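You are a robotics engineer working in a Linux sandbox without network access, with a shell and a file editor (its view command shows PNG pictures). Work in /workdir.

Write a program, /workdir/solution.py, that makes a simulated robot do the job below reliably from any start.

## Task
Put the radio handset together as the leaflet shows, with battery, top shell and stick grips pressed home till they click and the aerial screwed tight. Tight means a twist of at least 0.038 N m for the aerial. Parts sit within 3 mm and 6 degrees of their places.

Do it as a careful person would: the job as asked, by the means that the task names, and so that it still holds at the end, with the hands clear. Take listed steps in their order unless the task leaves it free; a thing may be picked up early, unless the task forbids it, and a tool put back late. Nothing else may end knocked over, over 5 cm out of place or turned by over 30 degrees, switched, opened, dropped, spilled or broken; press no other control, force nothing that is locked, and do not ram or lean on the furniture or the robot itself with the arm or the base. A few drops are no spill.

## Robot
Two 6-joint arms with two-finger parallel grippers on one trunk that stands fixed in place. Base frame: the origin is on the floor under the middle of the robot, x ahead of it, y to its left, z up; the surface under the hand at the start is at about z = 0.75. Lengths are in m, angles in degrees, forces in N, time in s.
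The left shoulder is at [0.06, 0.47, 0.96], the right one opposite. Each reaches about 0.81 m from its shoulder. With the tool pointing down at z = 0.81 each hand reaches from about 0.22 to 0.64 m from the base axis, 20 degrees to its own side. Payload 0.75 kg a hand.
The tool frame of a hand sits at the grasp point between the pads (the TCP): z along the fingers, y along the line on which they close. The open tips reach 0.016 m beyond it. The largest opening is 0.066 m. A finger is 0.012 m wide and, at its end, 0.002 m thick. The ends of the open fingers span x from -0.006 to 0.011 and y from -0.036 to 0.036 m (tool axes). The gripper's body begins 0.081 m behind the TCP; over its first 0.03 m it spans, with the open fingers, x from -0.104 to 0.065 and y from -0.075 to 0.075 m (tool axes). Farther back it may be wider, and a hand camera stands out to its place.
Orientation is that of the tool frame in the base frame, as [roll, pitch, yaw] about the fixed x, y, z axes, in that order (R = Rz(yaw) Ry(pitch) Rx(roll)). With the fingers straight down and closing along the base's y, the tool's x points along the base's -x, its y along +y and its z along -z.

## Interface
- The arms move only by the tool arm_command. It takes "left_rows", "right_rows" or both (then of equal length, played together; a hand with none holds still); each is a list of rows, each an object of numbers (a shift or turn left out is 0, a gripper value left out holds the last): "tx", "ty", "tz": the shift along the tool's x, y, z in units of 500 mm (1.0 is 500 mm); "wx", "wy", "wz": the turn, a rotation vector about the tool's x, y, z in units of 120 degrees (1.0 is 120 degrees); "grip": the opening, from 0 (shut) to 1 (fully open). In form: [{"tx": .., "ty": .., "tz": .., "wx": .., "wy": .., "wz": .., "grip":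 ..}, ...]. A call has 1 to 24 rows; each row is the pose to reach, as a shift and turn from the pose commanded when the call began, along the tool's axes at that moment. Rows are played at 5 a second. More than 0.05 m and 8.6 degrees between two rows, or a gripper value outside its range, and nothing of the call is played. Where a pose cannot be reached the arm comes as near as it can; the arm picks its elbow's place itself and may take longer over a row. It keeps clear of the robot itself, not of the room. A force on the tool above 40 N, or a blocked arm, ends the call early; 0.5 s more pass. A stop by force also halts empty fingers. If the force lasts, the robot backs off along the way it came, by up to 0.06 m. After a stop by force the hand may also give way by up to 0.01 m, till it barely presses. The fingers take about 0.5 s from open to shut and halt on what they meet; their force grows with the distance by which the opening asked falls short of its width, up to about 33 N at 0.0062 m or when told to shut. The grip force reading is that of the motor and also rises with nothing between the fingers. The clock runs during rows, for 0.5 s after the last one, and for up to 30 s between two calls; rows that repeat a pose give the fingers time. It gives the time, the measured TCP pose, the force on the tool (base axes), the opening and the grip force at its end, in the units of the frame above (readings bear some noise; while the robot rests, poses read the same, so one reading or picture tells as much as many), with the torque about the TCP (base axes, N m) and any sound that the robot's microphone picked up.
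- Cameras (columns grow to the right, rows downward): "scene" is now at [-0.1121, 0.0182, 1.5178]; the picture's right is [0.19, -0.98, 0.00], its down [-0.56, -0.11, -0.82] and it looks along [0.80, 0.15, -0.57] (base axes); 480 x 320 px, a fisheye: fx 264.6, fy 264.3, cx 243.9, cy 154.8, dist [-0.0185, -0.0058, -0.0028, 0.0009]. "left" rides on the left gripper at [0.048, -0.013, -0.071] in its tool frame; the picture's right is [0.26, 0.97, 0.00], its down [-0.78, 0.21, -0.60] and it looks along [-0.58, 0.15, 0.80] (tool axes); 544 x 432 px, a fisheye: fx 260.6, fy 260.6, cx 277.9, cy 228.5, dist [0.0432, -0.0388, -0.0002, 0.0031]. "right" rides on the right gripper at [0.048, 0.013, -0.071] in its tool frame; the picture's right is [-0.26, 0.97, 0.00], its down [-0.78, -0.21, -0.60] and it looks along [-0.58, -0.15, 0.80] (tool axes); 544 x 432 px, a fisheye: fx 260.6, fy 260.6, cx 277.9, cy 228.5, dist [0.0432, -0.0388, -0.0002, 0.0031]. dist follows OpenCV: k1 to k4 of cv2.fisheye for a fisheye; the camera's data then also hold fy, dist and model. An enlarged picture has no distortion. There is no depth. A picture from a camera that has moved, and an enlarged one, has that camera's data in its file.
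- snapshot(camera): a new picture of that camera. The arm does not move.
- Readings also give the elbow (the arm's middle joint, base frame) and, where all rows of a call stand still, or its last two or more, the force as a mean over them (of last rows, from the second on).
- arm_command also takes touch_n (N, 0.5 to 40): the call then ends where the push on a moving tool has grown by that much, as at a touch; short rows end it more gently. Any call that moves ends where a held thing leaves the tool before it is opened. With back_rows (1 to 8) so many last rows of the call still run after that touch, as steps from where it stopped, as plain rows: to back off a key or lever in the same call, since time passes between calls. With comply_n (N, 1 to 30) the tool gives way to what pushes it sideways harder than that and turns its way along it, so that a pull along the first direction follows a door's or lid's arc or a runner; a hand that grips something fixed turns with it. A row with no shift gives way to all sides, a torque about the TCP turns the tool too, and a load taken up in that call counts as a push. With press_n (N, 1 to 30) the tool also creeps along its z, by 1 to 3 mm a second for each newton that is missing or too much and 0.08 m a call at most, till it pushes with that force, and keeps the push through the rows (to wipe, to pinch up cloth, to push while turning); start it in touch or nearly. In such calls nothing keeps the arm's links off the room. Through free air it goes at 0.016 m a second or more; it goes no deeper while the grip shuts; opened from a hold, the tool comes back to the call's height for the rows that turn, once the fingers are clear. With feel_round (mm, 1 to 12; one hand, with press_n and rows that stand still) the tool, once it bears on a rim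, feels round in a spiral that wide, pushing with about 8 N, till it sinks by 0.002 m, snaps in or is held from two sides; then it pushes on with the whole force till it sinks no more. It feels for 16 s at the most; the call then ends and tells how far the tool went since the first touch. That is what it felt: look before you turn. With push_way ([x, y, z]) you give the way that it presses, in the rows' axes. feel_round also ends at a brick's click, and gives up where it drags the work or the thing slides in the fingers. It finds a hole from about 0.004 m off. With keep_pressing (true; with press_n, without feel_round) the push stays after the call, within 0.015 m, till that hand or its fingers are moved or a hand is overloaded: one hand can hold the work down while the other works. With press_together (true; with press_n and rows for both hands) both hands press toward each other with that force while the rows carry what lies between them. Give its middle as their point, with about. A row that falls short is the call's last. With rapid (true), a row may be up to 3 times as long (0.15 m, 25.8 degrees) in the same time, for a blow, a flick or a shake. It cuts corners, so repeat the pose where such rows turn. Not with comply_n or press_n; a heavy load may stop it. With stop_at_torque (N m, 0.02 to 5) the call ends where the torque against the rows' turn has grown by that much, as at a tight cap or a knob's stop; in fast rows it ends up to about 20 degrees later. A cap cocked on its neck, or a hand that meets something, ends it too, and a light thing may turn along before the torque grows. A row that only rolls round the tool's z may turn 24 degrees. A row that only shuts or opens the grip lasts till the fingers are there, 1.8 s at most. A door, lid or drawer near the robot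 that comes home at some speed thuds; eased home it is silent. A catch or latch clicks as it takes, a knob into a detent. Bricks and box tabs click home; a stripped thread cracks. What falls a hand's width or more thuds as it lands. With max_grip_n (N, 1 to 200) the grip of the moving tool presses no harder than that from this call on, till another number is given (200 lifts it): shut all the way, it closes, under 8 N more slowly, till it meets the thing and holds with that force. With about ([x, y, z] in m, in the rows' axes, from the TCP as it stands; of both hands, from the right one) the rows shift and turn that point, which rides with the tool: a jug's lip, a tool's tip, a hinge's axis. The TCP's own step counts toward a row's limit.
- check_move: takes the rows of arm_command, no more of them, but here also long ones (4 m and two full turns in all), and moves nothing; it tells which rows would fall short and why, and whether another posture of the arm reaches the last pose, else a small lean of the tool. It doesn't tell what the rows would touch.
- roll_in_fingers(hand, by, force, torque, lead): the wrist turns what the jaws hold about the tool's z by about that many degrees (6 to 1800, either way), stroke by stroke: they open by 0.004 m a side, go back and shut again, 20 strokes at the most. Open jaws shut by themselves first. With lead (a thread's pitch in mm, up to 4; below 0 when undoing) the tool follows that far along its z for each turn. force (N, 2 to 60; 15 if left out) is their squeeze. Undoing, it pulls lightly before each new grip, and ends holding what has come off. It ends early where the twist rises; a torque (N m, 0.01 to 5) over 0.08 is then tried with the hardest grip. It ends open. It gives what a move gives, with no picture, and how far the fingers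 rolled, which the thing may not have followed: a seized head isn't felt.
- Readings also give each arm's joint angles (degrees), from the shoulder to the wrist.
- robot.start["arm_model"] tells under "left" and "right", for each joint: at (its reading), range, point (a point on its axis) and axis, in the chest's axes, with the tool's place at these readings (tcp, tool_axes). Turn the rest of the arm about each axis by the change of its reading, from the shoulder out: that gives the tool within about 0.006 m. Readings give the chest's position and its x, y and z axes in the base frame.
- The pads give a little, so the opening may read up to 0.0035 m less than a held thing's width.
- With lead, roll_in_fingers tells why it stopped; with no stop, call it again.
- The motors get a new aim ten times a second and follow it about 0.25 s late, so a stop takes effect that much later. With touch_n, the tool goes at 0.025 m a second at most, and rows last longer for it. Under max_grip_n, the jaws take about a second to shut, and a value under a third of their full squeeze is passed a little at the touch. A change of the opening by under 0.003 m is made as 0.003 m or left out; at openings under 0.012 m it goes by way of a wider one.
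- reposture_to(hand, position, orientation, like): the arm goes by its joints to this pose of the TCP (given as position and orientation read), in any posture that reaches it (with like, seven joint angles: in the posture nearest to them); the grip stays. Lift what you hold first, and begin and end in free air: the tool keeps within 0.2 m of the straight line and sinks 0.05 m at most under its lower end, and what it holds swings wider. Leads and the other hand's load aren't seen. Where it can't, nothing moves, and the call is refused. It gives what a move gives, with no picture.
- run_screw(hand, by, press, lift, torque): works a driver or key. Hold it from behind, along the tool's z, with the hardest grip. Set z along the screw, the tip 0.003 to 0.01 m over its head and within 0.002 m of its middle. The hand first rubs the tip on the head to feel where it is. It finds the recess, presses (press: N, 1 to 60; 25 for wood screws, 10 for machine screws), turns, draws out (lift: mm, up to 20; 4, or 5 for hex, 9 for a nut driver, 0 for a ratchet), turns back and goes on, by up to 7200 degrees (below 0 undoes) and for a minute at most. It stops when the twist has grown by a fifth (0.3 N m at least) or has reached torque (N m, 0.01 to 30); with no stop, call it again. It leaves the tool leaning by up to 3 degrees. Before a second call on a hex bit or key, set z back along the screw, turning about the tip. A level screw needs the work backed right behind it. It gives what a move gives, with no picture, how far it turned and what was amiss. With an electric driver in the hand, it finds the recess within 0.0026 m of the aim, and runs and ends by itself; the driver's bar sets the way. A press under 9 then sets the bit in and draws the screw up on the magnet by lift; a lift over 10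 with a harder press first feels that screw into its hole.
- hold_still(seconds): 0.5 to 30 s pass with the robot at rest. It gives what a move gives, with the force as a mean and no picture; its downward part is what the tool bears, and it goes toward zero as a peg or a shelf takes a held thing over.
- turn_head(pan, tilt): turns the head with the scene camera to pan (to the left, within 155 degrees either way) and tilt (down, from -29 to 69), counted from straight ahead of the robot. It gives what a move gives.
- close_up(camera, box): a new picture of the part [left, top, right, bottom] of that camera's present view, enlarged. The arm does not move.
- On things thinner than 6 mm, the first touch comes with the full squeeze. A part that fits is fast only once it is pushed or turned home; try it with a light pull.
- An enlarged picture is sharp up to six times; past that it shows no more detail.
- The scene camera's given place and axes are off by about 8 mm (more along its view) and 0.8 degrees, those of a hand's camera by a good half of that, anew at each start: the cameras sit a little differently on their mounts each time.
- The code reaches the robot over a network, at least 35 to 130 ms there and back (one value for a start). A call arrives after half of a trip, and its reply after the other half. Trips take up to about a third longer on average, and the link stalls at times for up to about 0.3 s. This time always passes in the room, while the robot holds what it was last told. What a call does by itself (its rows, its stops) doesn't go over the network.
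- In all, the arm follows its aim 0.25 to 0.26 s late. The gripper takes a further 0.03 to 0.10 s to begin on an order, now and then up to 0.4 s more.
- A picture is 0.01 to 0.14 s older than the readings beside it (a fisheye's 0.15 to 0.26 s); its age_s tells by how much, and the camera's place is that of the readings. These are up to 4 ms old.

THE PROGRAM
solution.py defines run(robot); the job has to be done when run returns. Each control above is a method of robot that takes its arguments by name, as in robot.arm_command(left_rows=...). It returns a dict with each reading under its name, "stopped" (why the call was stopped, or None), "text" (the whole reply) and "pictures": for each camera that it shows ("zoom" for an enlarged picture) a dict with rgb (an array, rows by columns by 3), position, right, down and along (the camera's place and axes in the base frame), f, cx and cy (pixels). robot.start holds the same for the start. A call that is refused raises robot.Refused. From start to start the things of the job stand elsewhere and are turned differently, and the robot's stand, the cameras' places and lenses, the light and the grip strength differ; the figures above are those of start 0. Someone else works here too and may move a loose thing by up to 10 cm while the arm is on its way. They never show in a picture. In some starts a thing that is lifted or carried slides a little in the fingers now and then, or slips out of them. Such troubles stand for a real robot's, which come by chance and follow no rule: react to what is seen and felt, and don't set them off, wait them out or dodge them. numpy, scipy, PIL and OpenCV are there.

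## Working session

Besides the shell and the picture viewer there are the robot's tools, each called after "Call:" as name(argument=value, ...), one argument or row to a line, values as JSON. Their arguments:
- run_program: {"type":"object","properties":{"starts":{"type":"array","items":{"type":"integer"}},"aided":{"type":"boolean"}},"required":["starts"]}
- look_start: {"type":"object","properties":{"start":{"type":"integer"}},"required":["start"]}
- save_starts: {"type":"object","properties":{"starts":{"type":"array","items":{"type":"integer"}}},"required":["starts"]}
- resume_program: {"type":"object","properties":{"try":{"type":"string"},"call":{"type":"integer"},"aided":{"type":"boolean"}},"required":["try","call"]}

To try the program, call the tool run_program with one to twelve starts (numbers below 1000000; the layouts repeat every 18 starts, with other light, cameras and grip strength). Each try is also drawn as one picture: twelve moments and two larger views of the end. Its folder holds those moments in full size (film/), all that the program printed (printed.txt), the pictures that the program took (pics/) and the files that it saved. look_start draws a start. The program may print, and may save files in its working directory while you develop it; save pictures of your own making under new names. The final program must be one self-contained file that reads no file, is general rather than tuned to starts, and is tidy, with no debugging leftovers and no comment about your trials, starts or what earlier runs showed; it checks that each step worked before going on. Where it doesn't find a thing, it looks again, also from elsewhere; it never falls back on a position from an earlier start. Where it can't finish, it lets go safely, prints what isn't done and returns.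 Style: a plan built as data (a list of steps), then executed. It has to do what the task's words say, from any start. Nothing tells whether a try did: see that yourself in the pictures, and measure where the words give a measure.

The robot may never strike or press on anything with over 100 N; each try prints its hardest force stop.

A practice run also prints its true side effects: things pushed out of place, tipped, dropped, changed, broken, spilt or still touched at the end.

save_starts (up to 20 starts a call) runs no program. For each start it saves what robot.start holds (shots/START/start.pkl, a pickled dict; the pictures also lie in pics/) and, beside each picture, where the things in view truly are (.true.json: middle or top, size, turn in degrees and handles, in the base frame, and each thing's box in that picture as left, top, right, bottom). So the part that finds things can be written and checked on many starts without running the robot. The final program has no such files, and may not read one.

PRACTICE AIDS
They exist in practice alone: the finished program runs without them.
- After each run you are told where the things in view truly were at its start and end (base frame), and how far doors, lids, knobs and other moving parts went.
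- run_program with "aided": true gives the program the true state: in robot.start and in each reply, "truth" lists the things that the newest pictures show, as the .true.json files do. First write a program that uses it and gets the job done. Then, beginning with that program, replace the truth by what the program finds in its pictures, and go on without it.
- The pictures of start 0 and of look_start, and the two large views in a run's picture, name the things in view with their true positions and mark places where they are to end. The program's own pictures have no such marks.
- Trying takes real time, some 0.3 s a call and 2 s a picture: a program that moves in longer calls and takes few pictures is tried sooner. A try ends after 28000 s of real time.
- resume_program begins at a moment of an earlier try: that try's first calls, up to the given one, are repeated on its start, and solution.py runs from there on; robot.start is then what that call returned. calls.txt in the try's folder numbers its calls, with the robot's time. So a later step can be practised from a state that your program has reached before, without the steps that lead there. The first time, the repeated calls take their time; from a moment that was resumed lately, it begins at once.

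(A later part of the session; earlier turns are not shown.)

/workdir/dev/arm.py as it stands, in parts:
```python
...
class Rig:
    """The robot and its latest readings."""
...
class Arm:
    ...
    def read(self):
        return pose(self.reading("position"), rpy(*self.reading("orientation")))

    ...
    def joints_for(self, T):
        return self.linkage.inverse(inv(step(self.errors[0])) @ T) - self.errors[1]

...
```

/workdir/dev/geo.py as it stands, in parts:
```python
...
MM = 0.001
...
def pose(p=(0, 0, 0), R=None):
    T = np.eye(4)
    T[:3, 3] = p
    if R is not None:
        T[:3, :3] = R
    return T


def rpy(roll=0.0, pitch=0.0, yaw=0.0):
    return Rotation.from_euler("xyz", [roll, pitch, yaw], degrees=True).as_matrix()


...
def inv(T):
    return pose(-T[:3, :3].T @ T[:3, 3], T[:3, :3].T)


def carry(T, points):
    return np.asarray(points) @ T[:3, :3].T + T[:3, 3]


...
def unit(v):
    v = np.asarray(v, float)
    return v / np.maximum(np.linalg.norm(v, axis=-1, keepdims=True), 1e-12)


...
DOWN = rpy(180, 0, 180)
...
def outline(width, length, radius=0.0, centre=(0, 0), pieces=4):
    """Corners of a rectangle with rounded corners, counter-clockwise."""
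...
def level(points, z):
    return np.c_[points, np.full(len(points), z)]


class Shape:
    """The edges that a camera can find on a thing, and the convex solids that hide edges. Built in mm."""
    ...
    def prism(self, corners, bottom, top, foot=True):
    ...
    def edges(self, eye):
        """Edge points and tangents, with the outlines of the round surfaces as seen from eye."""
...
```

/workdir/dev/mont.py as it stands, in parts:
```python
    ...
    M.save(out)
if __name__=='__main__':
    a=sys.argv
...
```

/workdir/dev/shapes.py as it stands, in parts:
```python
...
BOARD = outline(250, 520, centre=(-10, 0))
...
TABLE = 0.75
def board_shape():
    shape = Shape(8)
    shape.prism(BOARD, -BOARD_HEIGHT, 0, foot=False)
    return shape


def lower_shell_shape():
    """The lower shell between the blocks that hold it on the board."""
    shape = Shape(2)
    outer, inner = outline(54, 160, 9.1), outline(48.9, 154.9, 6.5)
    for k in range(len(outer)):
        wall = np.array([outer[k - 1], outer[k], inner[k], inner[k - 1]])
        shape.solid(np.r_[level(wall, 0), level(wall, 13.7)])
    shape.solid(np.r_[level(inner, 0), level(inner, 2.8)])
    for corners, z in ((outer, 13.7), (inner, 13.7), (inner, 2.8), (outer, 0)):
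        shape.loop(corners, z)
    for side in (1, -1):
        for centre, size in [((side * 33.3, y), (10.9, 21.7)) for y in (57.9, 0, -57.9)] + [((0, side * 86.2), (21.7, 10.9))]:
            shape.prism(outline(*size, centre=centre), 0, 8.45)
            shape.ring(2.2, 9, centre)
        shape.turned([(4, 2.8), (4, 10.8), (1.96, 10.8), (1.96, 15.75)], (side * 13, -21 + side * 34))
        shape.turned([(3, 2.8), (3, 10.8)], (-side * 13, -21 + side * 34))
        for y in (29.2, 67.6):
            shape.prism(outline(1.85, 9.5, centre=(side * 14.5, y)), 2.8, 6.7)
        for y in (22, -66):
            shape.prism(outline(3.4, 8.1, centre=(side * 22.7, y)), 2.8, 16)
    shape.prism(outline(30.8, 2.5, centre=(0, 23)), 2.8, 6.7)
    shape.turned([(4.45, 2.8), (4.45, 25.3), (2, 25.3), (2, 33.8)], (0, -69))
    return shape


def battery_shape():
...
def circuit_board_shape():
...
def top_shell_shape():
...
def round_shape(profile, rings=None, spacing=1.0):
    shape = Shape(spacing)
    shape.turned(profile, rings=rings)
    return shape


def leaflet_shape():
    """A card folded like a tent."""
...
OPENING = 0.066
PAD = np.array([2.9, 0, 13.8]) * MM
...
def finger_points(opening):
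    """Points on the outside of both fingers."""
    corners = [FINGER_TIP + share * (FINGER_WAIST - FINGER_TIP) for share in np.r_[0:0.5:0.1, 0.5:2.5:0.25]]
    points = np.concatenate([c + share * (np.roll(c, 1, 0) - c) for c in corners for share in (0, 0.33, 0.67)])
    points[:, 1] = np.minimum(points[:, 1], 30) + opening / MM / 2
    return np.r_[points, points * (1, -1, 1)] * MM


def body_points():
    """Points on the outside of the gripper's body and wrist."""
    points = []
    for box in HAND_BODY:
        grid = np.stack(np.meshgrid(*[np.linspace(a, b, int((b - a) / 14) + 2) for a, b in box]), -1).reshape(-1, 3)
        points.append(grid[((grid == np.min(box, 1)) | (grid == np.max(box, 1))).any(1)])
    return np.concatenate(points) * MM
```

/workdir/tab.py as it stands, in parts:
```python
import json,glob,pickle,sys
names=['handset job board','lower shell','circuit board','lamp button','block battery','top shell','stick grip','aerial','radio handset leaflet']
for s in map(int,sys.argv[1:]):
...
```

View /workdir/m.png

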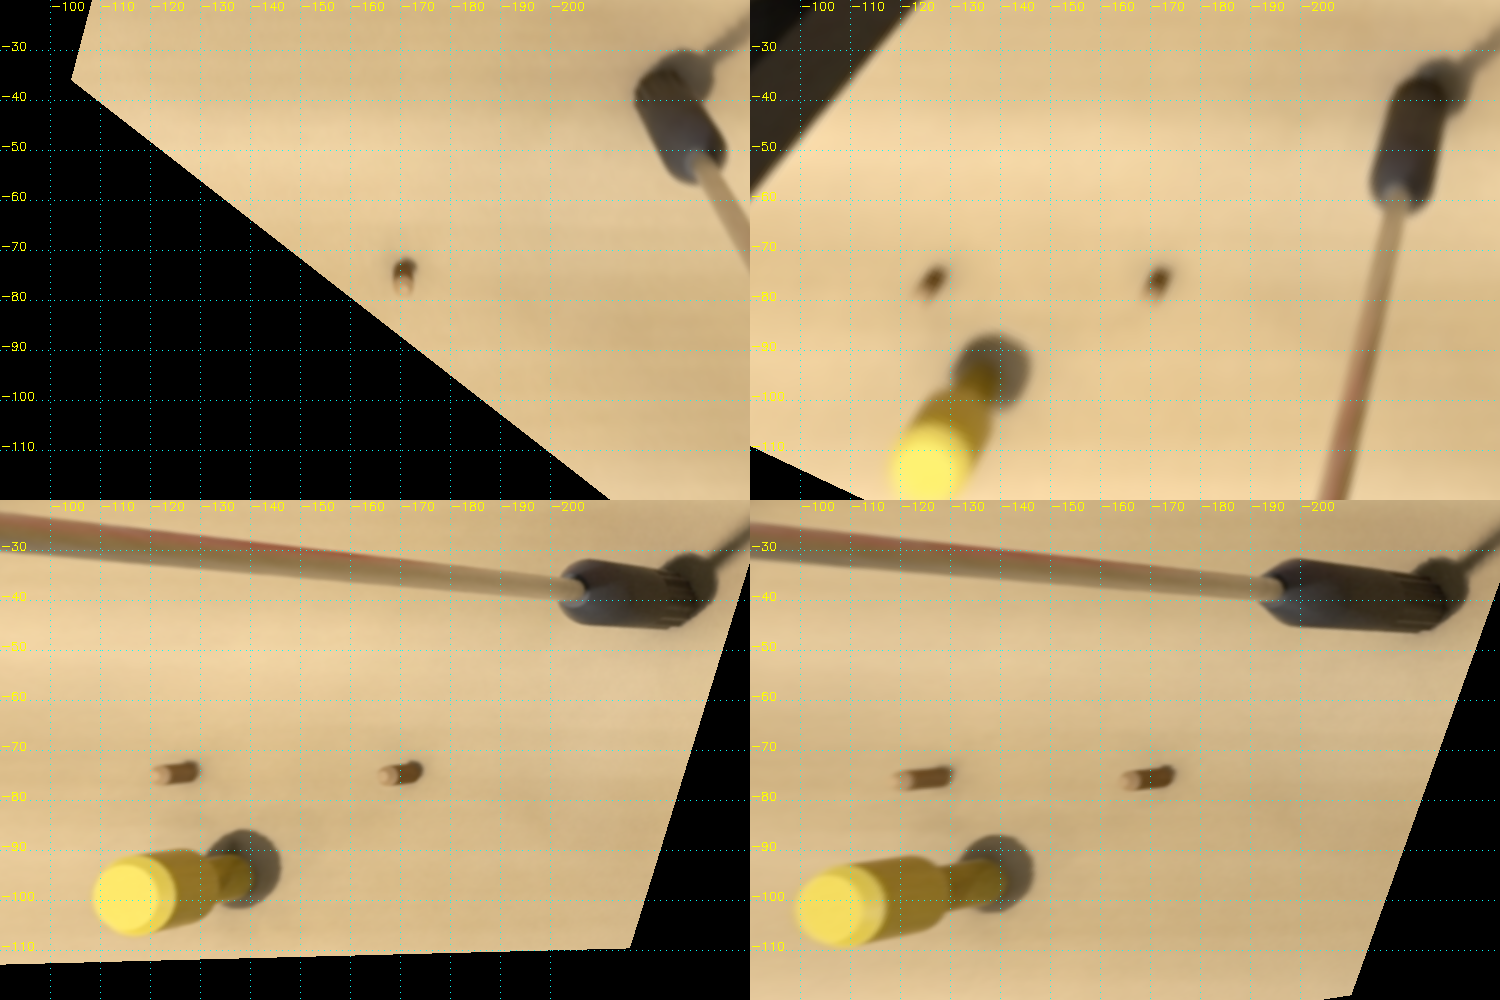

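```bash
cd /workdir/dev; python3 - <<'E'
s=open('shapes.py').read()
s=s.replace('''def lower_shell_shape():''','''def stands_shape():
    """The pegs and rails on the board."""
    shape = Shape(8)
    for centre in ((-75, -127), (-75, -172), (-40, -222)):
        shape.prism(outline(5, 5, centre=centre), 0, 7)
    for y in (148, 192):
        shape.prism(outline(48, 6, centre=(35, y)), 0, 8)
    return shape


def lower_shell_shape():''')
open('shapes.py','w').write(s)
E
cat > plan.py <<'E'
from arm import *


# ---------------------------------------------------------------- what goes where

@dataclass(eq=False)
class Part:
    """A loose part and how to handle it. Lengths are in mm, in the part's own axes; the fingers close along its x."""
    name: str
    shape: Shape
    colour: str
    width: float            # between the fingers
    pinches: list           # where the fingers hold it, with the side (1 or -1 along y) on which the camera is
    leans: range            # how far the hand may lean about the closing axis, in degrees
    rests: list             # roll and pitch in which it can lie, the upright first
    is_round: bool = False
    pose: np.ndarray = field(default=None, repr=False)

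    def __post_init__(self):
        self.corners = np.concatenate(self.shape.corners)
        self.middle = (self.corners.min(0) + self.corners.max(0)) / 2
        self.cloud = np.r_[self.corners, self.shape.edges(np.ones(3))[0][::3]]
        self.spins = np.array([pose(R=rpy(yaw=a)) for a in range(0, 360, 15 if self.is_round else 360)])
        self.holds = np.array([pose(np.array(point) * MM, rpy(lean) @ rpy(yaw=-90 * side) @ DOWN) @ pose(-PAD)
                               for point, side in self.pinches for lean in self.leans])
        self.hold_costs = np.repeat([0.15 * (k // 2) for k in range(len(self.pinches))], len(self.leans))

    def resting(self, R, spot):
        """The pose in which the part lies, turned by R, with its middle over the spot."""
        return pose(spot - np.r_[(R @ self.middle)[:2], (self.corners @ R[2]).min()], R)

    def squared(self, T):
        """For a round part, the same pose with its x axis level."""
        if not self.is_round:
            return T
        axis = T[:3, 2]
        x = unit(np.cross(UP, axis) if abs(axis[2]) < 0.98 else np.cross((0, 1, 0), axis))
        return pose(T[:3, 3], np.c_[x, np.cross(axis, x), axis])


UP = np.array([0.0, 0.0, 1.0])


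def both_sides(*points):
    return [(point, side) for point in points for side in (1, -1)]


def stick_grip(name):
    shape = round_shape([(4.65, 0), (4.65, 8.9), (7.5, 8.9), (7.5, 16.45), (6, 18)])
    return Part(name, shape, "yellow", 15, [((0, 0, 13), 1)], range(-180, 180, 5), [(0, 0), (90, 0), (180, 0)], True)


def loose_parts():
    button = round_shape([(7.5, 0.2), (7.5, 1.7), (5.75, 1.8), (5.75, 6.8), (5.75, 16.8), (4.5, 18)])
    aerial = round_shape([(5.9, 0), (5.9, 21.6), (2.9, 25.9), (2, 25.9), (2, 111), (3.3, 111), (3.3, 115.5), (0.9, 117)], (0, 3, 5, 6))
    parts = [
        Part("battery", battery_shape(), "green", 26, both_sides((0, -1, 9), (0, -7, 9), (0, 5, 9)), range(-180, 180, 5),
             [(0, 0), (180, 0), (90, 0)]),
        Part("circuit board", circuit_board_shape(), "green", 19, [((-1.9, 23.5, 8), -1), ((-1.9, -23.5, 8), 1)], range(-35, 36, 5), [(0, 0)]),
        Part("lamp button", button, "orange", 11.5, [((0, 0, 11), 1)], range(-180, 180, 5), [(0, 0), (96.5, 0), (180, 0)], True),
        Part("top shell", top_shell_shape(), "red", 54, both_sides(*[(0, y, 7.5) for y in (-5, -20, 10, -35, 25, 40)]), range(-35, 36, 5), [(0, 0)]),
        stick_grip("first stick grip"),
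        stick_grip("second stick grip"),
        Part("aerial", aerial, "black", 4, [((0, 0, 34), 1)], range(-110, 111, 5), [(0, 0), (91.3, 0)], True),
    ]
    return {part.name: part for part in parts}


# ---------------------------------------------------------------- room to move

BODY = body_points()


class Relief:
    """The height of everything on the table, grown sideways by several margins."""
    CELL, CORNER, MARGINS = 0.002, np.array([0.0, -0.8]), (0, 2, 7, 13)

    def __init__(self, things, fixture):
        self.heights = np.full((450, 800), TABLE, np.float32)
        self.heights[:60, 220:580] = 1.15
        for shape, T in things:
            for corners, planes in zip(shape.corners, shape.solids):
                self.stamp(carry(T, corners), planes @ inv(T))
        self.grown = [cv2.dilate(self.heights, cv2.getStructuringElement(cv2.MORPH_ELLIPSE, (2 * m + 1,) * 2)) for m in self.MARGINS]
        self.far_edge = fixture[0, 3] + BOARD[:, 0].max() * MM

    def stamp(self, corners, planes):
        mask = np.zeros(self.heights.shape, np.uint8)
        cells = ((corners[:, :2] - self.CORNER) / self.CELL).astype(np.int32)
        cv2.fillConvexPoly(mask, cv2.convexHull(np.ascontiguousarray(cells[:, ::-1])), 1)
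        i, j = np.nonzero(mask)
        roof = planes[planes[:, 2] > 0.2]
        top = -(((np.c_[i, j] + 0.5) * self.CELL + self.CORNER) @ roof[:, :2].T + roof[:, 3]) / roof[:, 2]
        self.heights[i, j] = np.maximum(self.heights[i, j], top.min(1, initial=corners[:, 2].max()))

    def room(self, poses, points, margin):
        """How high the lowest of the points lies over what is under it, for each pose."""
        x, y, z = np.moveaxis(poses[..., :3, :3] @ points.T + poses[..., :3, 3:], -2, 0)
        i, j = (np.clip(((v - c) / self.CELL).astype(int), 0, n - 1) for v, c, n in zip((x, y), self.CORNER, self.heights.shape))
        return (z - self.grown[margin][i, j]).min(-1)

    def intrusion(self, poses):
        """How far the hand's body dips among whatever stands behind the board."""
        x, _, z = np.moveaxis(poses[..., :3, :3] @ BODY.T + poses[..., :3, 3:], -2, 0)
        return np.maximum(np.minimum(x - self.far_edge - 0.03, TABLE + 0.1 - z).max(-1), 0)


def beyond(value, limit, scale):
    return (np.maximum(value - limit, 0) / scale) ** 2


def strain(arm, tools):
    """How awkward the poses are for the arm's joints; infinite where they are out of reach."""
    q = np.degrees(arm.joints_for(tools))
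    elbow, roll, pitch, spin = q[..., 2] - math.degrees(arm.linkage.bend), np.abs(q[..., 3]), q[..., 4], np.abs(q[..., 5])
    cost = beyond(-elbow, -45, 15) + beyond(elbow, 125, 10) + beyond(pitch, 105, 10) + beyond(-pitch, -40, 12) + beyond(spin, 140, 25)
    return np.where((elbow > 16) & (elbow < 150) & (pitch > 15) & (pitch < 120) & (roll < 110) & (spin < 168), cost, np.inf)


def approach_height(part, T):
    """How far over its grasp the hand is when it looks at the part."""
    return max(0.04, carry(T, part.corners)[:, 2].max() - carry(T, np.array(part.pinches[0][0]) * MM)[2] + 0.02)


def grasps(arm, part, T, relief, lift, opening):
    """For each hold of the part at pose T, what its best tool pose costs, and that pose."""
    tools = (part.squared(T) @ part.spins)[:, None] @ part.holds
    lean = np.degrees(np.arccos(np.clip(-tools[..., 2, 2], -1, 1)))
    cost = np.where((lean < 66) & (np.abs(tools[..., 2, 1]) < 0.45), (lean / 30) ** 2 + 10 * (np.abs(tools[..., 2, 1]) - np.abs(tools[..., 2, 1]).min()), np.inf)
    able = np.isfinite(cost)
    cost[able] += strain(arm, tools[able]) + 0.3 * strain(arm, pose(lift * UP) @ tools[able])
    able = np.isfinite(cost)
    if able.any():
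        fingers = finger_points(opening)
        tight, near = (relief.room(tools[able], fingers, margin) for margin in (0, 1))
        body, wide = (relief.room(tools[able], BODY, margin) for margin in (2, 3))
        crowding = np.minimum(beyond(-near, -0.002, 0.002), 1.5) + np.minimum(beyond(-wide, -0.012, 0.008), 1.5)
        cost[able] += np.where((tight > 0) & (body > 0.003), crowding + relief.intrusion(tools[able]) / 0.01, np.inf)
    cost += 0.03 * np.abs(arm.joints_for(tools)[..., 5])
    best, holds = cost.argmin(0), np.arange(len(part.holds))
    return cost[best, holds], tools[best, holds]


def pick_opening(part):
    return min(part.width * MM + 0.016, OPENING)


def release_opening(part):
    return min(part.width * MM + 0.008, OPENING)


def rest_poses(part, fixture, relief):
    """Poses in which the part could be set down on free spots of the board."""
    spots = [carry(fixture, (x, y, 0)) for x in (-0.12, -0.09, -0.065, 0.07, 0.1) for y in np.arange(-0.2, 0.21, 0.05)]
    poses = []
    for k, rest in enumerate(part.rests):
        if k and part.name != "lamp button" and part.pose[2, 2] > -0.5:
            continue
        for yaw in range(0, 360, 360 if part.is_round and rest[0] % 180 == 0 else 30):
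            poses += [part.resting(rpy(*rest, yaw), spot) for spot in spots]
    poses = np.array(poses)
    local = (inv(fixture) @ poses)[:, :2] @ np.c_[part.corners, np.ones(len(part.corners))].T / MM
    on_board = ((local > BOARD.min(0)[:, None] + 4) & (local < BOARD.max(0)[:, None] - 4)).all((1, 2))
    return poses[on_board & (relief.room(poses, part.cloud, 2) > -0.001)]


@dataclass
class Move:
    """One carry: the arm takes the part with the tool at pick, and leaves the part at goal with the tool at place."""
    arm: Arm
    pick: np.ndarray
    place: np.ndarray
    goal: np.ndarray
    last: bool
    cost: float


RELAY_COST = 4.0


def next_move(arms, part, seat, entry, fixture, relief):
    """The first carry of the cheapest way to the seat, which may lead over one or two rests on the board."""
    def table(T, lift, opening):
        found = [grasps(arm, part, T, relief, lift, opening) for arm in arms]
        return np.concatenate([cost + part.hold_costs / 2 for cost, _ in found]), np.concatenate([tools for _, tools in found])

    def move(way, goal, places, last):
        k = int(way.argmin())
        return Move(arms[k // len(part.holds)], picks[k], places[k], goal, last, way[k]) if np.isfinite(way[k]) else None

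    start, picks = table(part.pose, approach_height(part, part.pose), pick_opening(part))
    end, places = table(seat, entry + 0.025, release_opening(part))
    direct = start + 1.5 * end
    rests = rest_poses(part, fixture, relief) if direct.min() > RELAY_COST and np.isfinite(start).any() else []
    if not len(rests):
        return move(direct, seat, places, True)
    tables = [table(T, approach_height(part, T), pick_opening(part)) for T in rests]
    costs = np.array([cost for cost, _ in tables])
    to_go = (costs + 1.5 * end).min(1) + RELAY_COST
    to_go = np.minimum(to_go, (costs + (costs + to_go[:, None]).min(0)).min(1) + RELAY_COST)
    ways = start + costs + to_go[:, None]
    k = ways.min(1).argmin()
    return move(direct, seat, places, True) if direct.min() <= ways[k].min() else move(ways[k], rests[k], tables[k][1], False)
E
cat > truth.py <<'E'
from dv import *
from plan import *
NAMES={'block battery':'battery','circuit board':'circuit board','lamp button':'lamp button','top shell':'top shell','aerial':'aerial'}
class Fake: pass
def rig_of(k):
    r=Fake(); r.start=pickle.load(open(f'/workdir/shots/{k}/start.pkl','rb')); return Rig(r)
def things_of(k):
    import glob
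    out=[]
    for kk in [j for j in (0,1,2,3,4,5,6,7,8,9,10,11,12,13,14,15,16,17,18,19,20,33,37,55,119,1000,5003,77777) if j%18==k%18]:
        for f in glob.glob(f'/workdir/shots/{kk}/pics/*.true.json'):
            for t in json.load(open(f))['things']:
                if not any(o['name']==t['name'] and np.linalg.norm(np.subtract(o['centre'],t['centre']))<0.005 for o in out): out.append(t)
    return out
if __name__=='__main__':
    for k in range(18):
        th=things_of(k); S=[t for t in th if t['name']=='lower shell'][0]['centre']
        print(k,S[:2],'; '.join(f"{t['name'][:12]} {np.round((np.subtract(t['centre'],[S[0],S[1],0.764]))*1e3).astype(int).tolist()} y{t.get('yaw',0):.0f} t{t.get('tilt')}" for t in th if t['name'] in('block battery','lamp button','top shell','stick grip','radio handset leaflet')))
E
python3 truth.py
```

```text
0 [0.365, 0.1] lamp button [70, -63, 9] y-41 t0; block batter [105, 116, 9] y151 t0; top shell [-86, -27, 7] y-97 t0; stick grip [0, -307, -5] y-38 t0; stick grip [-115, -173, 9] y30 t0; radio handse [273, 402, 119] y-89 t0
1 [0.365, 0.0] lamp button [136, 84, -8] y88 t95; block batter [-60, 210, 9] y31 t0; top shell [42, -226, 7] y-75 t0; stick grip [-120, 173, 9] y-68 t0; stick grip [-96, -134, 9] y-164 t0; radio handse [247, 369, 119] y-91 t0
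2 [0.365, 0.0] lamp button [52, 19, 9] y-4 t0; block batter [73, 92, 9] y-86 t0; top shell [113, -252, 3] y93 t11; stick grip [49, -56, 9] y177 t0; stick grip [84, -55, 9] y-173 t0; radio handse [237, 387, 119] y-91 t0
3 [0.365, 0.1] lamp button [-97, -74, 9] y-175 t0; block batter [96, 61, 9] y-13 t0; top shell [48, -293, 3] y122 t7; stick grip [94, -187, 9] y36 t0; stick grip [54, -146, 9] y-112 t0; radio handse [230, 400, 119] y-90 t0
4 [0.365, 0.1] lamp button [-96, -93, 9] y44 t0; block batter [83, -46, 9] y97 t0; top shell [2, -288, 1] y169 t12; stick grip [111, 107, 9] y-39 t0; stick grip [-16, 120, 9] y-63 t0; radio handse [247, 391, 119] y-85 t0
5 [0.365, 0.1] lamp button [61, -27, 9] y-33 t0; block batter [-108, 176, 9] y45 t0; top shell [65, -172, 7] y-90 t0; stick grip [-114, -205, 9] y-35 t0; stick grip [-87, -273, -5] y111 t0; radio handse [253, 381, 119] y-92 t0
6 [0.415, 0.0] lamp button [86, 113, 9] y76 t0; block batter [-86, 98, 9] y-52 t0; top shell [40, -215, 7] y-88 t0; stick grip [-23, 194, 9] y36 t0; stick grip [-115, -204, 9] y33 t0
7 [0.365, 0.05] lamp button [-94, -171, 9] y-163 t0; block batter [-96, 112, 9] y122 t0; top shell [34, -273, 5] y-68 t9; stick grip [84, -42, 9] y119 t0; stick grip [-99, -293, -5] y-171 t0; radio handse [248, 383, 119] y-88 t0
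8 [0.365, -0.05] lamp button [81, 93, 9] y-18 t0; block batter [-99, -30, 9] y76 t0; top shell [65, -189, 7] y69 t0; stick grip [-115, 53, 9] y-144 t0; stick grip [-77, -290, -5] y-45 t0; radio handse [245, 391, 119] y-86 t0
9 [0.415, 0.05] lamp button [-117, -136, 9] y119 t0; block batter [85, 49, 9] y-132 t0; top shell [66, -274, 5] y139 t10; stick grip [-95, 72, 9] y120 t0; stick grip [-127, 12, 9] y90 t0; radio handse [242, 378, 119] y-90 t0
10 [0.365, 0.05] lamp button [-82, -91, 9] y23 t0; block batter [112, 168, 9] y-29 t0; top shell [85, -231, 7] y-23 t0; stick grip [-86, -273, -5] y30 t0; stick grip [59, -38, 9] y-149 t0; radio handse [262, 382, 119] y-90 t0
11 [0.465, 0.1] lamp button [85, -194, 9] y-139 t0; block batter [111, 206, 9] y-166 t0; top shell [-42, -318, -7] y8 t0; stick grip [-126, 179, 9] y-91 t0; stick grip [68, -63, 9] y-71 t0; radio handse [261, 400, 119] y-90 t0
12 [0.415, -0.05] lamp button [-106, 29, 9] y132 t0; block batter [-61, 191, 9] y14 t0; top shell [55, -240, 7] y-96 t0; stick grip [-110, 202, 9] y79 t0; stick grip [-21, -268, -5] y100 t0; radio handse [260, 368, 119] y-90 t0
13 [0.365, -0.05] lamp button [-67, -234, 9] y80 t0; block batter [80, -63, 9] y40 t0; top shell [37, -262, 7] y71 t10; stick grip [134, -195, -5] y-9 t0; stick grip [-110, -107, 9] y-168 t0
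14 [0.365, 0.1] lamp button [-115, -121, 9] y110 t0; block batter [142, 77, -5] y-128 t0; top shell [65, -172, 7] y-90 t0; stick grip [59, -277, -5] y79 t0; stick grip [-15, -144, 9] y99 t0; radio handse [240, 393, 119] y-89 t0
15 [0.465, -0.05] lamp button [-50, 95, 9] y18 t0; block batter [-44, 155, 9] y-117 t0; top shell [83, -279, 0] y42 t16; stick grip [-61, -74, 9] y-158 t0; stick grip [-129, 132, 9] y62 t0
16 [0.365, 0.05] lamp button [10, -106, 9] y-157 t0; block batter [101, 210, 9] y24 t0; top shell [65, -172, 7] y-90 t0; stick grip [25, -301, -5] y-169 t0; stick grip [130, -246, -5] y25 t0
17 [0.365, 0.05] lamp button [-61, -162, 9] y-52 t0; block batter [-108, -10, 9] y-95 t0; top shell [48, -193, 7] y-56 t0; stick grip [-87, -57, 9] y-177 t0; stick grip [8, -302, -5] y-137 t0; radio handse [279, 407, 119] y-90 t0
```

```bash
cd /workdir/dev; cat >> truth.py <<'E'
def poses_from(th,parts):
    S=[t for t in th if t['name']=='lower shell'][0]['centre']; F=pose([S[0],S[1],0.764]); grips=['first stick grip','second stick grip']; leaf=None
    for t in th:
        n=NAMES.get(t['name']) or (grips.pop(0) if t['name']=='stick grip' and grips else None)
        if 'leaflet' in t['name']: leaf=pose([*t['centre'][:2],0.75],rpy(yaw=t['yaw']+90))
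        if not n: continue
        p=parts[n]; c=np.array(t['centre'])
        if p.is_round: R=rpy(yaw=t['yaw'])@rpy(-t['tilt']) if t['tilt']>20 else np.eye(3); R=rpy(yaw=t['yaw']-90)@rpy(0,t['tilt']) if t['tilt']>20 else R
        else:
            R=rpy(yaw=t['yaw']+90)
            if t['tilt']>2:
                d=np.array([0,-1.,0]) if c[0]-S[0]<0.1 else unit([1,-1,0]); R=R@rpy(-t['tilt']*np.sign(R[:,1]@d))
        p.pose=pose(c-R@p.middle,R)
    return F,leaf
SEATS={'battery':((0,48.8,2.8),4.5),'circuit board':((0,-21,10.8),5.7),'lamp button':((0,-21,14.9),6.2),'top shell':((0,0,13.7),9.3),'first stick grip':((0,2,30),10),'second stick grip':((0,-44,30),10),'aerial':((0,-69,27.3),7.3)}
E
cat > t17.py <<'E'
from truth import *
import time
def desc(m):
    f=lambda T:'%3.0f° yaw%4.0f e%3.0f'%(np.degrees(np.arccos(-T[2,2])),np.degrees(np.arctan2(-T[1,0],-T[0,0])),np.degrees(m.arm.joints_for(T)[2]-m.arm.linkage.bend))
    return f'{m.arm.side[0]} c{m.cost:4.1f} [{f(m.pick)}]->[{f(m.place)}]'+('' if m.last else ' RELAY %s t%.0f'%(((m.goal[:2,3]-F[:2,3])*1e3).round(),np.degrees(np.arccos(m.goal[2,2]))))
for k in (map(int,sys.argv[1:]) if sys.argv[1:] else range(18)):
    rig=rig_of(k); parts=loose_parts(); F,leaf=poses_from(things_of(k),parts)
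    if leaf is None: leaf=pose(F[:3,3]+[0.24,0.375,-0.014])
    fixed=[(board_shape(),F),(stands_shape(),F),(lower_shell_shape(),F),(leaflet_shape(),leaf)]
    print('--',k,F[:2,3])
    for n,p in parts.items():
        seat=F@pose(np.array(SEATS[n][0])*MM); out=[]; t=time.time()
        relief=Relief(fixed+[(o.shape,o.pose) for o in parts.values() if o is not p],F)
        for _ in range(4):
            m=next_move(rig.arms,p,seat,SEATS[n][1]*MM,F,relief)
            if m is None: out.append('NONE'); break
            out.append(desc(m)); p.pose=m.goal
            if m.last: break
        p.pose=seat; print('  %-8s'%n[:8],' | '.join(out),'%.1fs'%(time.time()-t))
E
python3 t17.py
```

```text
-- 0 [0.365 0.1  ]
  battery  l c 2.4 [  0° yaw -29 e 74]->[  0° yaw  90 e 86] 0.1s
  circuit  l c 1.4 [ 15° yaw -90 e102]->[ 15° yaw -90 e 77] 0.1s
  lamp but l c 0.1 [  5° yaw -45 e 46]->[  5° yaw -60 e 75] 0.2s
  top shel l c 0.0 [  0° yaw -97 e 81]->[  0° yaw -90 e 73] 0.1s
  first st r c 1.8 [ 25° yaw 120 e 98]->[ 25° yaw  60 e 44] 0.1s
  second s l c 0.1 [  5° yaw -75 e 45]->[  5° yaw -60 e 68] 0.2s
  aerial   r c 0.3 [ 10° yaw  75 e 95]->[ 10° yaw  60 e 46] 0.1s
-- 1 [0.365 0.   ]
  battery  l c 2.3 [  0° yaw  31 e107]->[  0° yaw -90 e 60] 0.1s
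  circuit  l c 1.4 [ 15° yaw -90 e 88]->[ 15° yaw -90 e 48] 0.1s
  lamp but l c14.6 [ 15° yaw  -2 e 50]->[ 13° yaw  60 e103] RELAY [-70. 192.] t96 | l c 9.7 [ 46° yaw  60 e110]->[ 50° yaw-105 e 74] 10.0s
  top shel r c 0.8 [  5° yaw -75 e 95]->[  5° yaw -90 e 64] 0.1s
  first st l c 0.1 [  0° yaw -60 e108]->[  0° yaw -60 e 42] 0.2s
  second s r c 0.0 [  0° yaw  75 e 98]->[  0° yaw  60 e 58] 0.1s
  aerial   r c 0.0 [  0° yaw  45 e105]->[  0° yaw  60 e 64] 0.1s
-- 2 [0.365 0.   ]
  battery  l c 2.3 [  0° yaw -86 e 55]->[  0° yaw -90 e 60] 0.1s
  circuit  l c 1.4 [ 15° yaw -90 e 88]->[ 15° yaw -90 e 48] 0.1s
  lamp but l c 0.2 [  5° yaw -15 e 43]->[  5° yaw -60 e 43] 0.1s
  top shel r c 0.4 [  6° yaw -87 e 78]->[  5° yaw  90 e 57] 0.1s
  first st r c 0.1 [  5° yaw  -0 e 56]->[  5° yaw  60 e 50] 0.2s
  second s r c 0.1 [  5° yaw  45 e 48]->[  5° yaw  60 e 65] 0.1s
  aerial   r c 0.0 [  0° yaw  45 e105]->[  0° yaw  60 e 64] 0.1s
-- 3 [0.365 0.1  ]
  battery  l c 2.3 [  0° yaw -13 e 65]->[  0° yaw -90 e 85] 0.1s
  circuit  l c 1.4 [ 15° yaw -90 e102]->[ 15° yaw -90 e 77] 0.1s
  lamp but l c 0.0 [  0° yaw -60 e 71]->[  0° yaw -60 e 69] 0.1s
  top shel r c 4.6 [  3° yaw -58 e 84]->[ 10° yaw  90 e 38] RELAY [-90.  -0.] t0 | l c 0.0 [  0° yaw -90 e 88]->[  0° yaw -90 e 73] 0.2s
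  first st r c 1.8 [ 25° yaw -15 e 64]->[ 25° yaw  60 e 44] 0.1s
  second s r c 0.6 [ 15° yaw  75 e 66]->[ 15° yaw  60 e 46] 0.1s
  aerial   r c 0.3 [ 10° yaw  75 e 95]->[ 10° yaw  60 e 46] 0.1s
-- 4 [0.365 0.1  ]
  battery  l c 2.4 [  5° yaw  97 e 49]->[  5° yaw -90 e 81] 0.1s
  circuit  l c 1.4 [ 15° yaw -90 e102]->[ 15° yaw -90 e 77] 0.1s
  lamp but l c 0.0 [  0° yaw -60 e 65]->[  0° yaw -60 e 69] 0.1s
  top shel r c 6.8 [ 32° yaw 169 e 79]->[ 20° yaw  90 e 36] RELAY [-90.  -0.] t0 | l c 0.1 [  0° yaw -90 e 90]->[  0° yaw  90 e 74] 0.2s
  first st l c 0.0 [  0° yaw -30 e 70]->[  0° yaw -45 e 74] 0.1s
  second s l c 0.0 [  0° yaw -45 e101]->[  0° yaw -60 e 62] 0.1s
  aerial   r c 0.3 [ 10° yaw  75 e 95]->[ 10° yaw  60 e 46] 0.1s
-- 5 [0.365 0.1  ]
  battery  l c 2.8 [  5° yaw  45 e125]->[  5° yaw -90 e 81] 0.1s
  circuit  l c 1.4 [ 15° yaw -90 e102]->[ 15° yaw -90 e 77] 0.1s
  lamp but l c 0.0 [  0° yaw -45 e 52]->[  0° yaw -60 e 69] 0.1s
  top shel l c 2.4 [ 15° yaw  90 e 35]->[ 15° yaw  90 e 95] 0.1s
  first st l c 1.0 [ 15° yaw -60 e 47]->[ 15° yaw -75 e 88] 0.2s
  second s r c 3.6 [ 10° yaw  90 e111]->[ 10° yaw  60 e 36] 0.1s
  aerial   r c 0.3 [ 10° yaw  75 e 95]->[ 10° yaw  60 e 46] 0.1s
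-- 6 [0.415 0.   ]
  battery  l c 2.3 [  0° yaw -52 e 80]->[  0° yaw -90 e 47] 0.1s
  circuit  l c 1.5 [ 20° yaw  90 e 88]->[ 20° yaw  90 e 59] 0.1s
  lamp but l c 0.6 [ 15° yaw -45 e 63]->[ 15° yaw -60 e 47] 0.1s
  top shel r c 1.8 [ 20° yaw -88 e 91]->[ 20° yaw -90 e 67] 0.1s
  first st l c 0.3 [ 10° yaw -90 e 94]->[ 10° yaw -60 e 46] 0.2s
  second s r c 0.3 [ 10° yaw -60 e104]->[ 10° yaw  45 e 60] 0.2s
  aerial   r c 0.0 [  0° yaw  45 e 96]->[  0° yaw  45 e 52] 0.1s
-- 7 [0.365 0.05 ]
  battery  l c 2.4 [  0° yaw -58 e104]->[  0° yaw  90 e 75] 0.1s
  circuit  l c 1.4 [ 15° yaw -90 e 96]->[ 15° yaw -90 e 65] 0.1s
  lamp but r c 0.8 [ 15° yaw 135 e 91]->[ 15° yaw -90 e 55] 0.2s
  top shel r c 0.8 [ 19° yaw 112 e 96]->[ 10° yaw  90 e 46] 0.1s
  first st l c 0.5 [ 10° yaw -45 e 39]->[ 10° yaw -60 e 73] 0.1s
  second s r c 0.6 [  0° yaw  90 e119]->[nan° yaw-165 e 42] 0.1s
  aerial   r c 0.0 [  0° yaw  45 e 96]->[  0° yaw  60 e 48] 0.1s
-- 8 [ 0.365 -0.05 ]
  battery  r c 2.5 [  5° yaw  76 e 80]->[  5° yaw -90 e 53] 0.1s
  circuit  l c 1.5 [ 20° yaw  90 e 92]->[ 20° yaw  90 e 55] 0.1s
  lamp but l c 0.9 [ 15° yaw -45 e 60]->[ 15° yaw -60 e 40] 0.1s
  top shel r c 0.1 [  0° yaw-111 e 87]->[  0° yaw  90 e 62] 0.1s
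  first st r c 0.0 [  0° yaw  75 e 64]->[  0° yaw  60 e 59] 0.2s
  second s r c 1.0 [ 15° yaw -60 e127]->[ 15° yaw  45 e 52] 0.1s
  aerial   r c 0.0 [  0° yaw  30 e112]->[  0° yaw  45 e 77] 0.1s
-- 9 [0.415 0.05 ]
  battery  l c 2.9 [  5° yaw-132 e 36]->[  5° yaw -90 e 58] 0.1s
  circuit  l c 1.4 [ 15° yaw -90 e 85]->[ 15° yaw -90 e 53] 0.1s
  lamp but l c 0.6 [ 15° yaw -60 e 48]->[ 15° yaw -60 e 63] 0.1s
  top shel r c 2.3 [  5° yaw -41 e 75]->[ 15° yaw  90 e 31] 0.1s
  first st l c 0.0 [  0° yaw -60 e 87]->[  0° yaw -45 e 48] 0.1s
  second s l c 0.3 [ 10° yaw -60 e 89]->[ 10° yaw -60 e 48] 0.1s
  aerial   r c 0.2 [  5° yaw  45 e 92]->[  5° yaw  45 e 43] 0.1s
-- 10 [0.365 0.05 ]
  battery  l c 2.6 [ 10° yaw -29 e 83]->[ 10° yaw -90 e 82] 0.1s
  circuit  l c 1.4 [ 15° yaw -90 e 96]->[ 15° yaw -90 e 65] 0.1s
  lamp but l c 0.0 [  0° yaw -45 e 44]->[  0° yaw -60 e 54] 0.1s
  top shel r c 0.8 [  5° yaw -23 e 66]->[  5° yaw -90 e 40] 0.1s
  first st r c 3.7 [ 20° yaw 105 e121]->[ 20° yaw  60 e 55] 0.2s
  second s l c 0.3 [  5° yaw -45 e 40]->[  5° yaw -60 e 53] 0.1s
  aerial   r c 0.0 [  0° yaw  45 e 96]->[  0° yaw  60 e 48] 0.1s
-- 11 [0.465 0.1  ]
  battery  l c 2.6 [ 10° yaw-166 e 66]->[ 10° yaw -90 e 52] 0.1s
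  circuit  l c 1.4 [ 15° yaw -90 e 78]->[ 15° yaw -90 e 53] 0.1s
  lamp but r c 3.9 [ 35° yaw  75 e 59]->[ 35° yaw  75 e 38] 0.1s
  top shel r c 6.6 [ 25° yaw   8 e 45]->[ 25° yaw -90 e 53] RELAY [-90.  -0.] t0 | l c 0.1 [  0° yaw -90 e 71]->[  0° yaw -90 e 47] 0.2s
  first st l c 0.0 [  0° yaw -30 e111]->[  0° yaw -45 e 48] 0.2s
  second s l c 1.4 [ 20° yaw -45 e 39]->[ 20° yaw -45 e 65] 0.1s
  aerial   r c 1.8 [ 25° yaw  90 e 84]->[ 25° yaw  45 e 45] 0.1s
-- 12 [ 0.415 -0.05 ]
  battery  l c 2.7 [ 10° yaw  14 e 90]->[ 10° yaw -90 e 43] 0.1s
  circuit  l c 1.6 [ 20° yaw  90 e 81]->[ 20° yaw  90 e 42] 0.1s
  lamp but r c 0.0 [  0° yaw  60 e 63]->[  0° yaw  60 e 55] 0.1s
  top shel r c 1.0 [ 10° yaw -96 e 93]->[ 10° yaw -90 e 70] 0.1s
  first st l c 1.2 [ 20° yaw  15 e102]->[ 20° yaw -60 e 45] 0.1s
  second s r c 4.9 [ 25° yaw -90 e112]->[ 25° yaw 120 e 49] 1.1s
  aerial   r c 0.0 [  0° yaw  30 e103]->[  0° yaw  45 e 66] 0.1s
-- 13 [ 0.365 -0.05 ]
  battery  r c 2.5 [  5° yaw  40 e 50]->[  5° yaw -90 e 53] 0.1s
  circuit  l c 1.5 [ 20° yaw  90 e 92]->[ 20° yaw  90 e 55] 0.1s
  lamp but r c 5.5 [ 30° yaw -15 e131]->[ 30° yaw -75 e 39] 4.9s
  top shel r c 1.9 [ 10° yaw-109 e115]->[  0° yaw  90 e 47] 0.1s
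  first st r c 0.0 [  0° yaw  15 e 70]->[  0° yaw  60 e 59] 0.1s
  second s r c 0.0 [  0° yaw  60 e104]->[  0° yaw  45 e 72] 0.1s
  aerial   r c 0.0 [  0° yaw  30 e112]->[  0° yaw  45 e 77] 0.1s
-- 14 [0.365 0.1  ]
  battery  l c 6.0 [  5° yaw-128 e 57]->[  5° yaw -90 e 82] 0.9s
  circuit  l c 1.4 [ 15° yaw -90 e102]->[ 15° yaw -90 e 77] 0.1s
  lamp but l c 0.0 [  0° yaw -90 e 58]->[  0° yaw -60 e 69] 0.2s
  top shel l c 2.4 [ 15° yaw  90 e 35]->[ 15° yaw  90 e 95] 0.1s
  first st r c 1.9 [ 25° yaw  90 e 93]->[ 25° yaw  60 e 44] 0.1s
  second s l c 0.3 [ 10° yaw -60 e 47]->[ 10° yaw -60 e 74] 0.2s
  aerial   r c 0.3 [ 10° yaw  75 e 95]->[ 10° yaw  60 e 46] 0.2s
-- 15 [ 0.465 -0.05 ]
  battery  l c 3.6 [ 20° yaw  63 e 70]->[ 20° yaw  90 e 41] 0.1s
  circuit  l c 4.2 [ 30° yaw  90 e 72]->[ 30° yaw  90 e 38] 0.2s
  lamp but r c 1.0 [ 15° yaw  60 e 38]->[ 15° yaw  60 e 62] 0.1s
  top shel r c 0.5 [  6° yaw  42 e 66]->[ 10° yaw -90 e 53] 0.1s
  first st r c 0.3 [ 10° yaw  45 e 83]->[ 10° yaw  45 e 48] 0.1s
  second s r c 0.7 [ 15° yaw  60 e 42]->[ 15° yaw  45 e 68] 0.1s
  aerial   r c 0.0 [  0° yaw  30 e 92]->[  0° yaw  45 e 52] 0.1s
-- 16 [0.365 0.05 ]
  battery  l c 3.1 [ 15° yaw-156 e 91]->[ 15° yaw  90 e 87] 0.1s
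  circuit  l c 1.4 [ 15° yaw -90 e 96]->[ 15° yaw -90 e 64] 0.1s
  lamp but r c 0.3 [ 10° yaw  75 e 72]->[ 10° yaw  60 e 49] 0.1s
  top shel r c 2.0 [ 10° yaw  90 e 77]->[ 10° yaw  90 e 46] 0.1s
  first st r c 0.7 [ 15° yaw 165 e 89]->[ 15° yaw  60 e 47] 0.2s
  second s r c 0.1 [  5° yaw  -0 e 68]->[  5° yaw  60 e 48] 0.2s
  aerial   r c 0.0 [  0° yaw  45 e 96]->[  0° yaw  60 e 48] 0.1s
-- 17 [0.365 0.05 ]
  battery  l c 2.3 [nan° yaw -95 e 76]->[  0° yaw -90 e 74] 0.1s
  circuit  l c 1.4 [ 15° yaw -90 e 96]->[ 15° yaw -90 e 65] 0.1s
  lamp but l c 1.9 [ 25° yaw-105 e 43]->[ 25° yaw-105 e 74] 0.1s
  top shel r c 0.7 [  5° yaw 124 e 76]->[  5° yaw  90 e 44] 0.1s
  first st l c 0.0 [  0° yaw -60 e 59]->[  0° yaw -60 e 60] 0.2s
  second s r c 0.1 [  5° yaw 165 e 99]->[  5° yaw  60 e 48] 0.1s
  aerial   r c 0.0 [  0° yaw  45 e 96]->[  0° yaw  60 e 48] 0.1s/workdir/dev/t17.py:4: RuntimeWarning: invalid value encountered in arccos
  f=lambda T:'%3.0f° yaw%4.0f e%3.0f'%(np.degrees(np.arccos(-T[2,2])),np.degrees(np.arctan2(-T[1,0],-T[0,0])),np.degrees(m.arm.joints_for(T)[2]-m.arm.linkage.bend))
```

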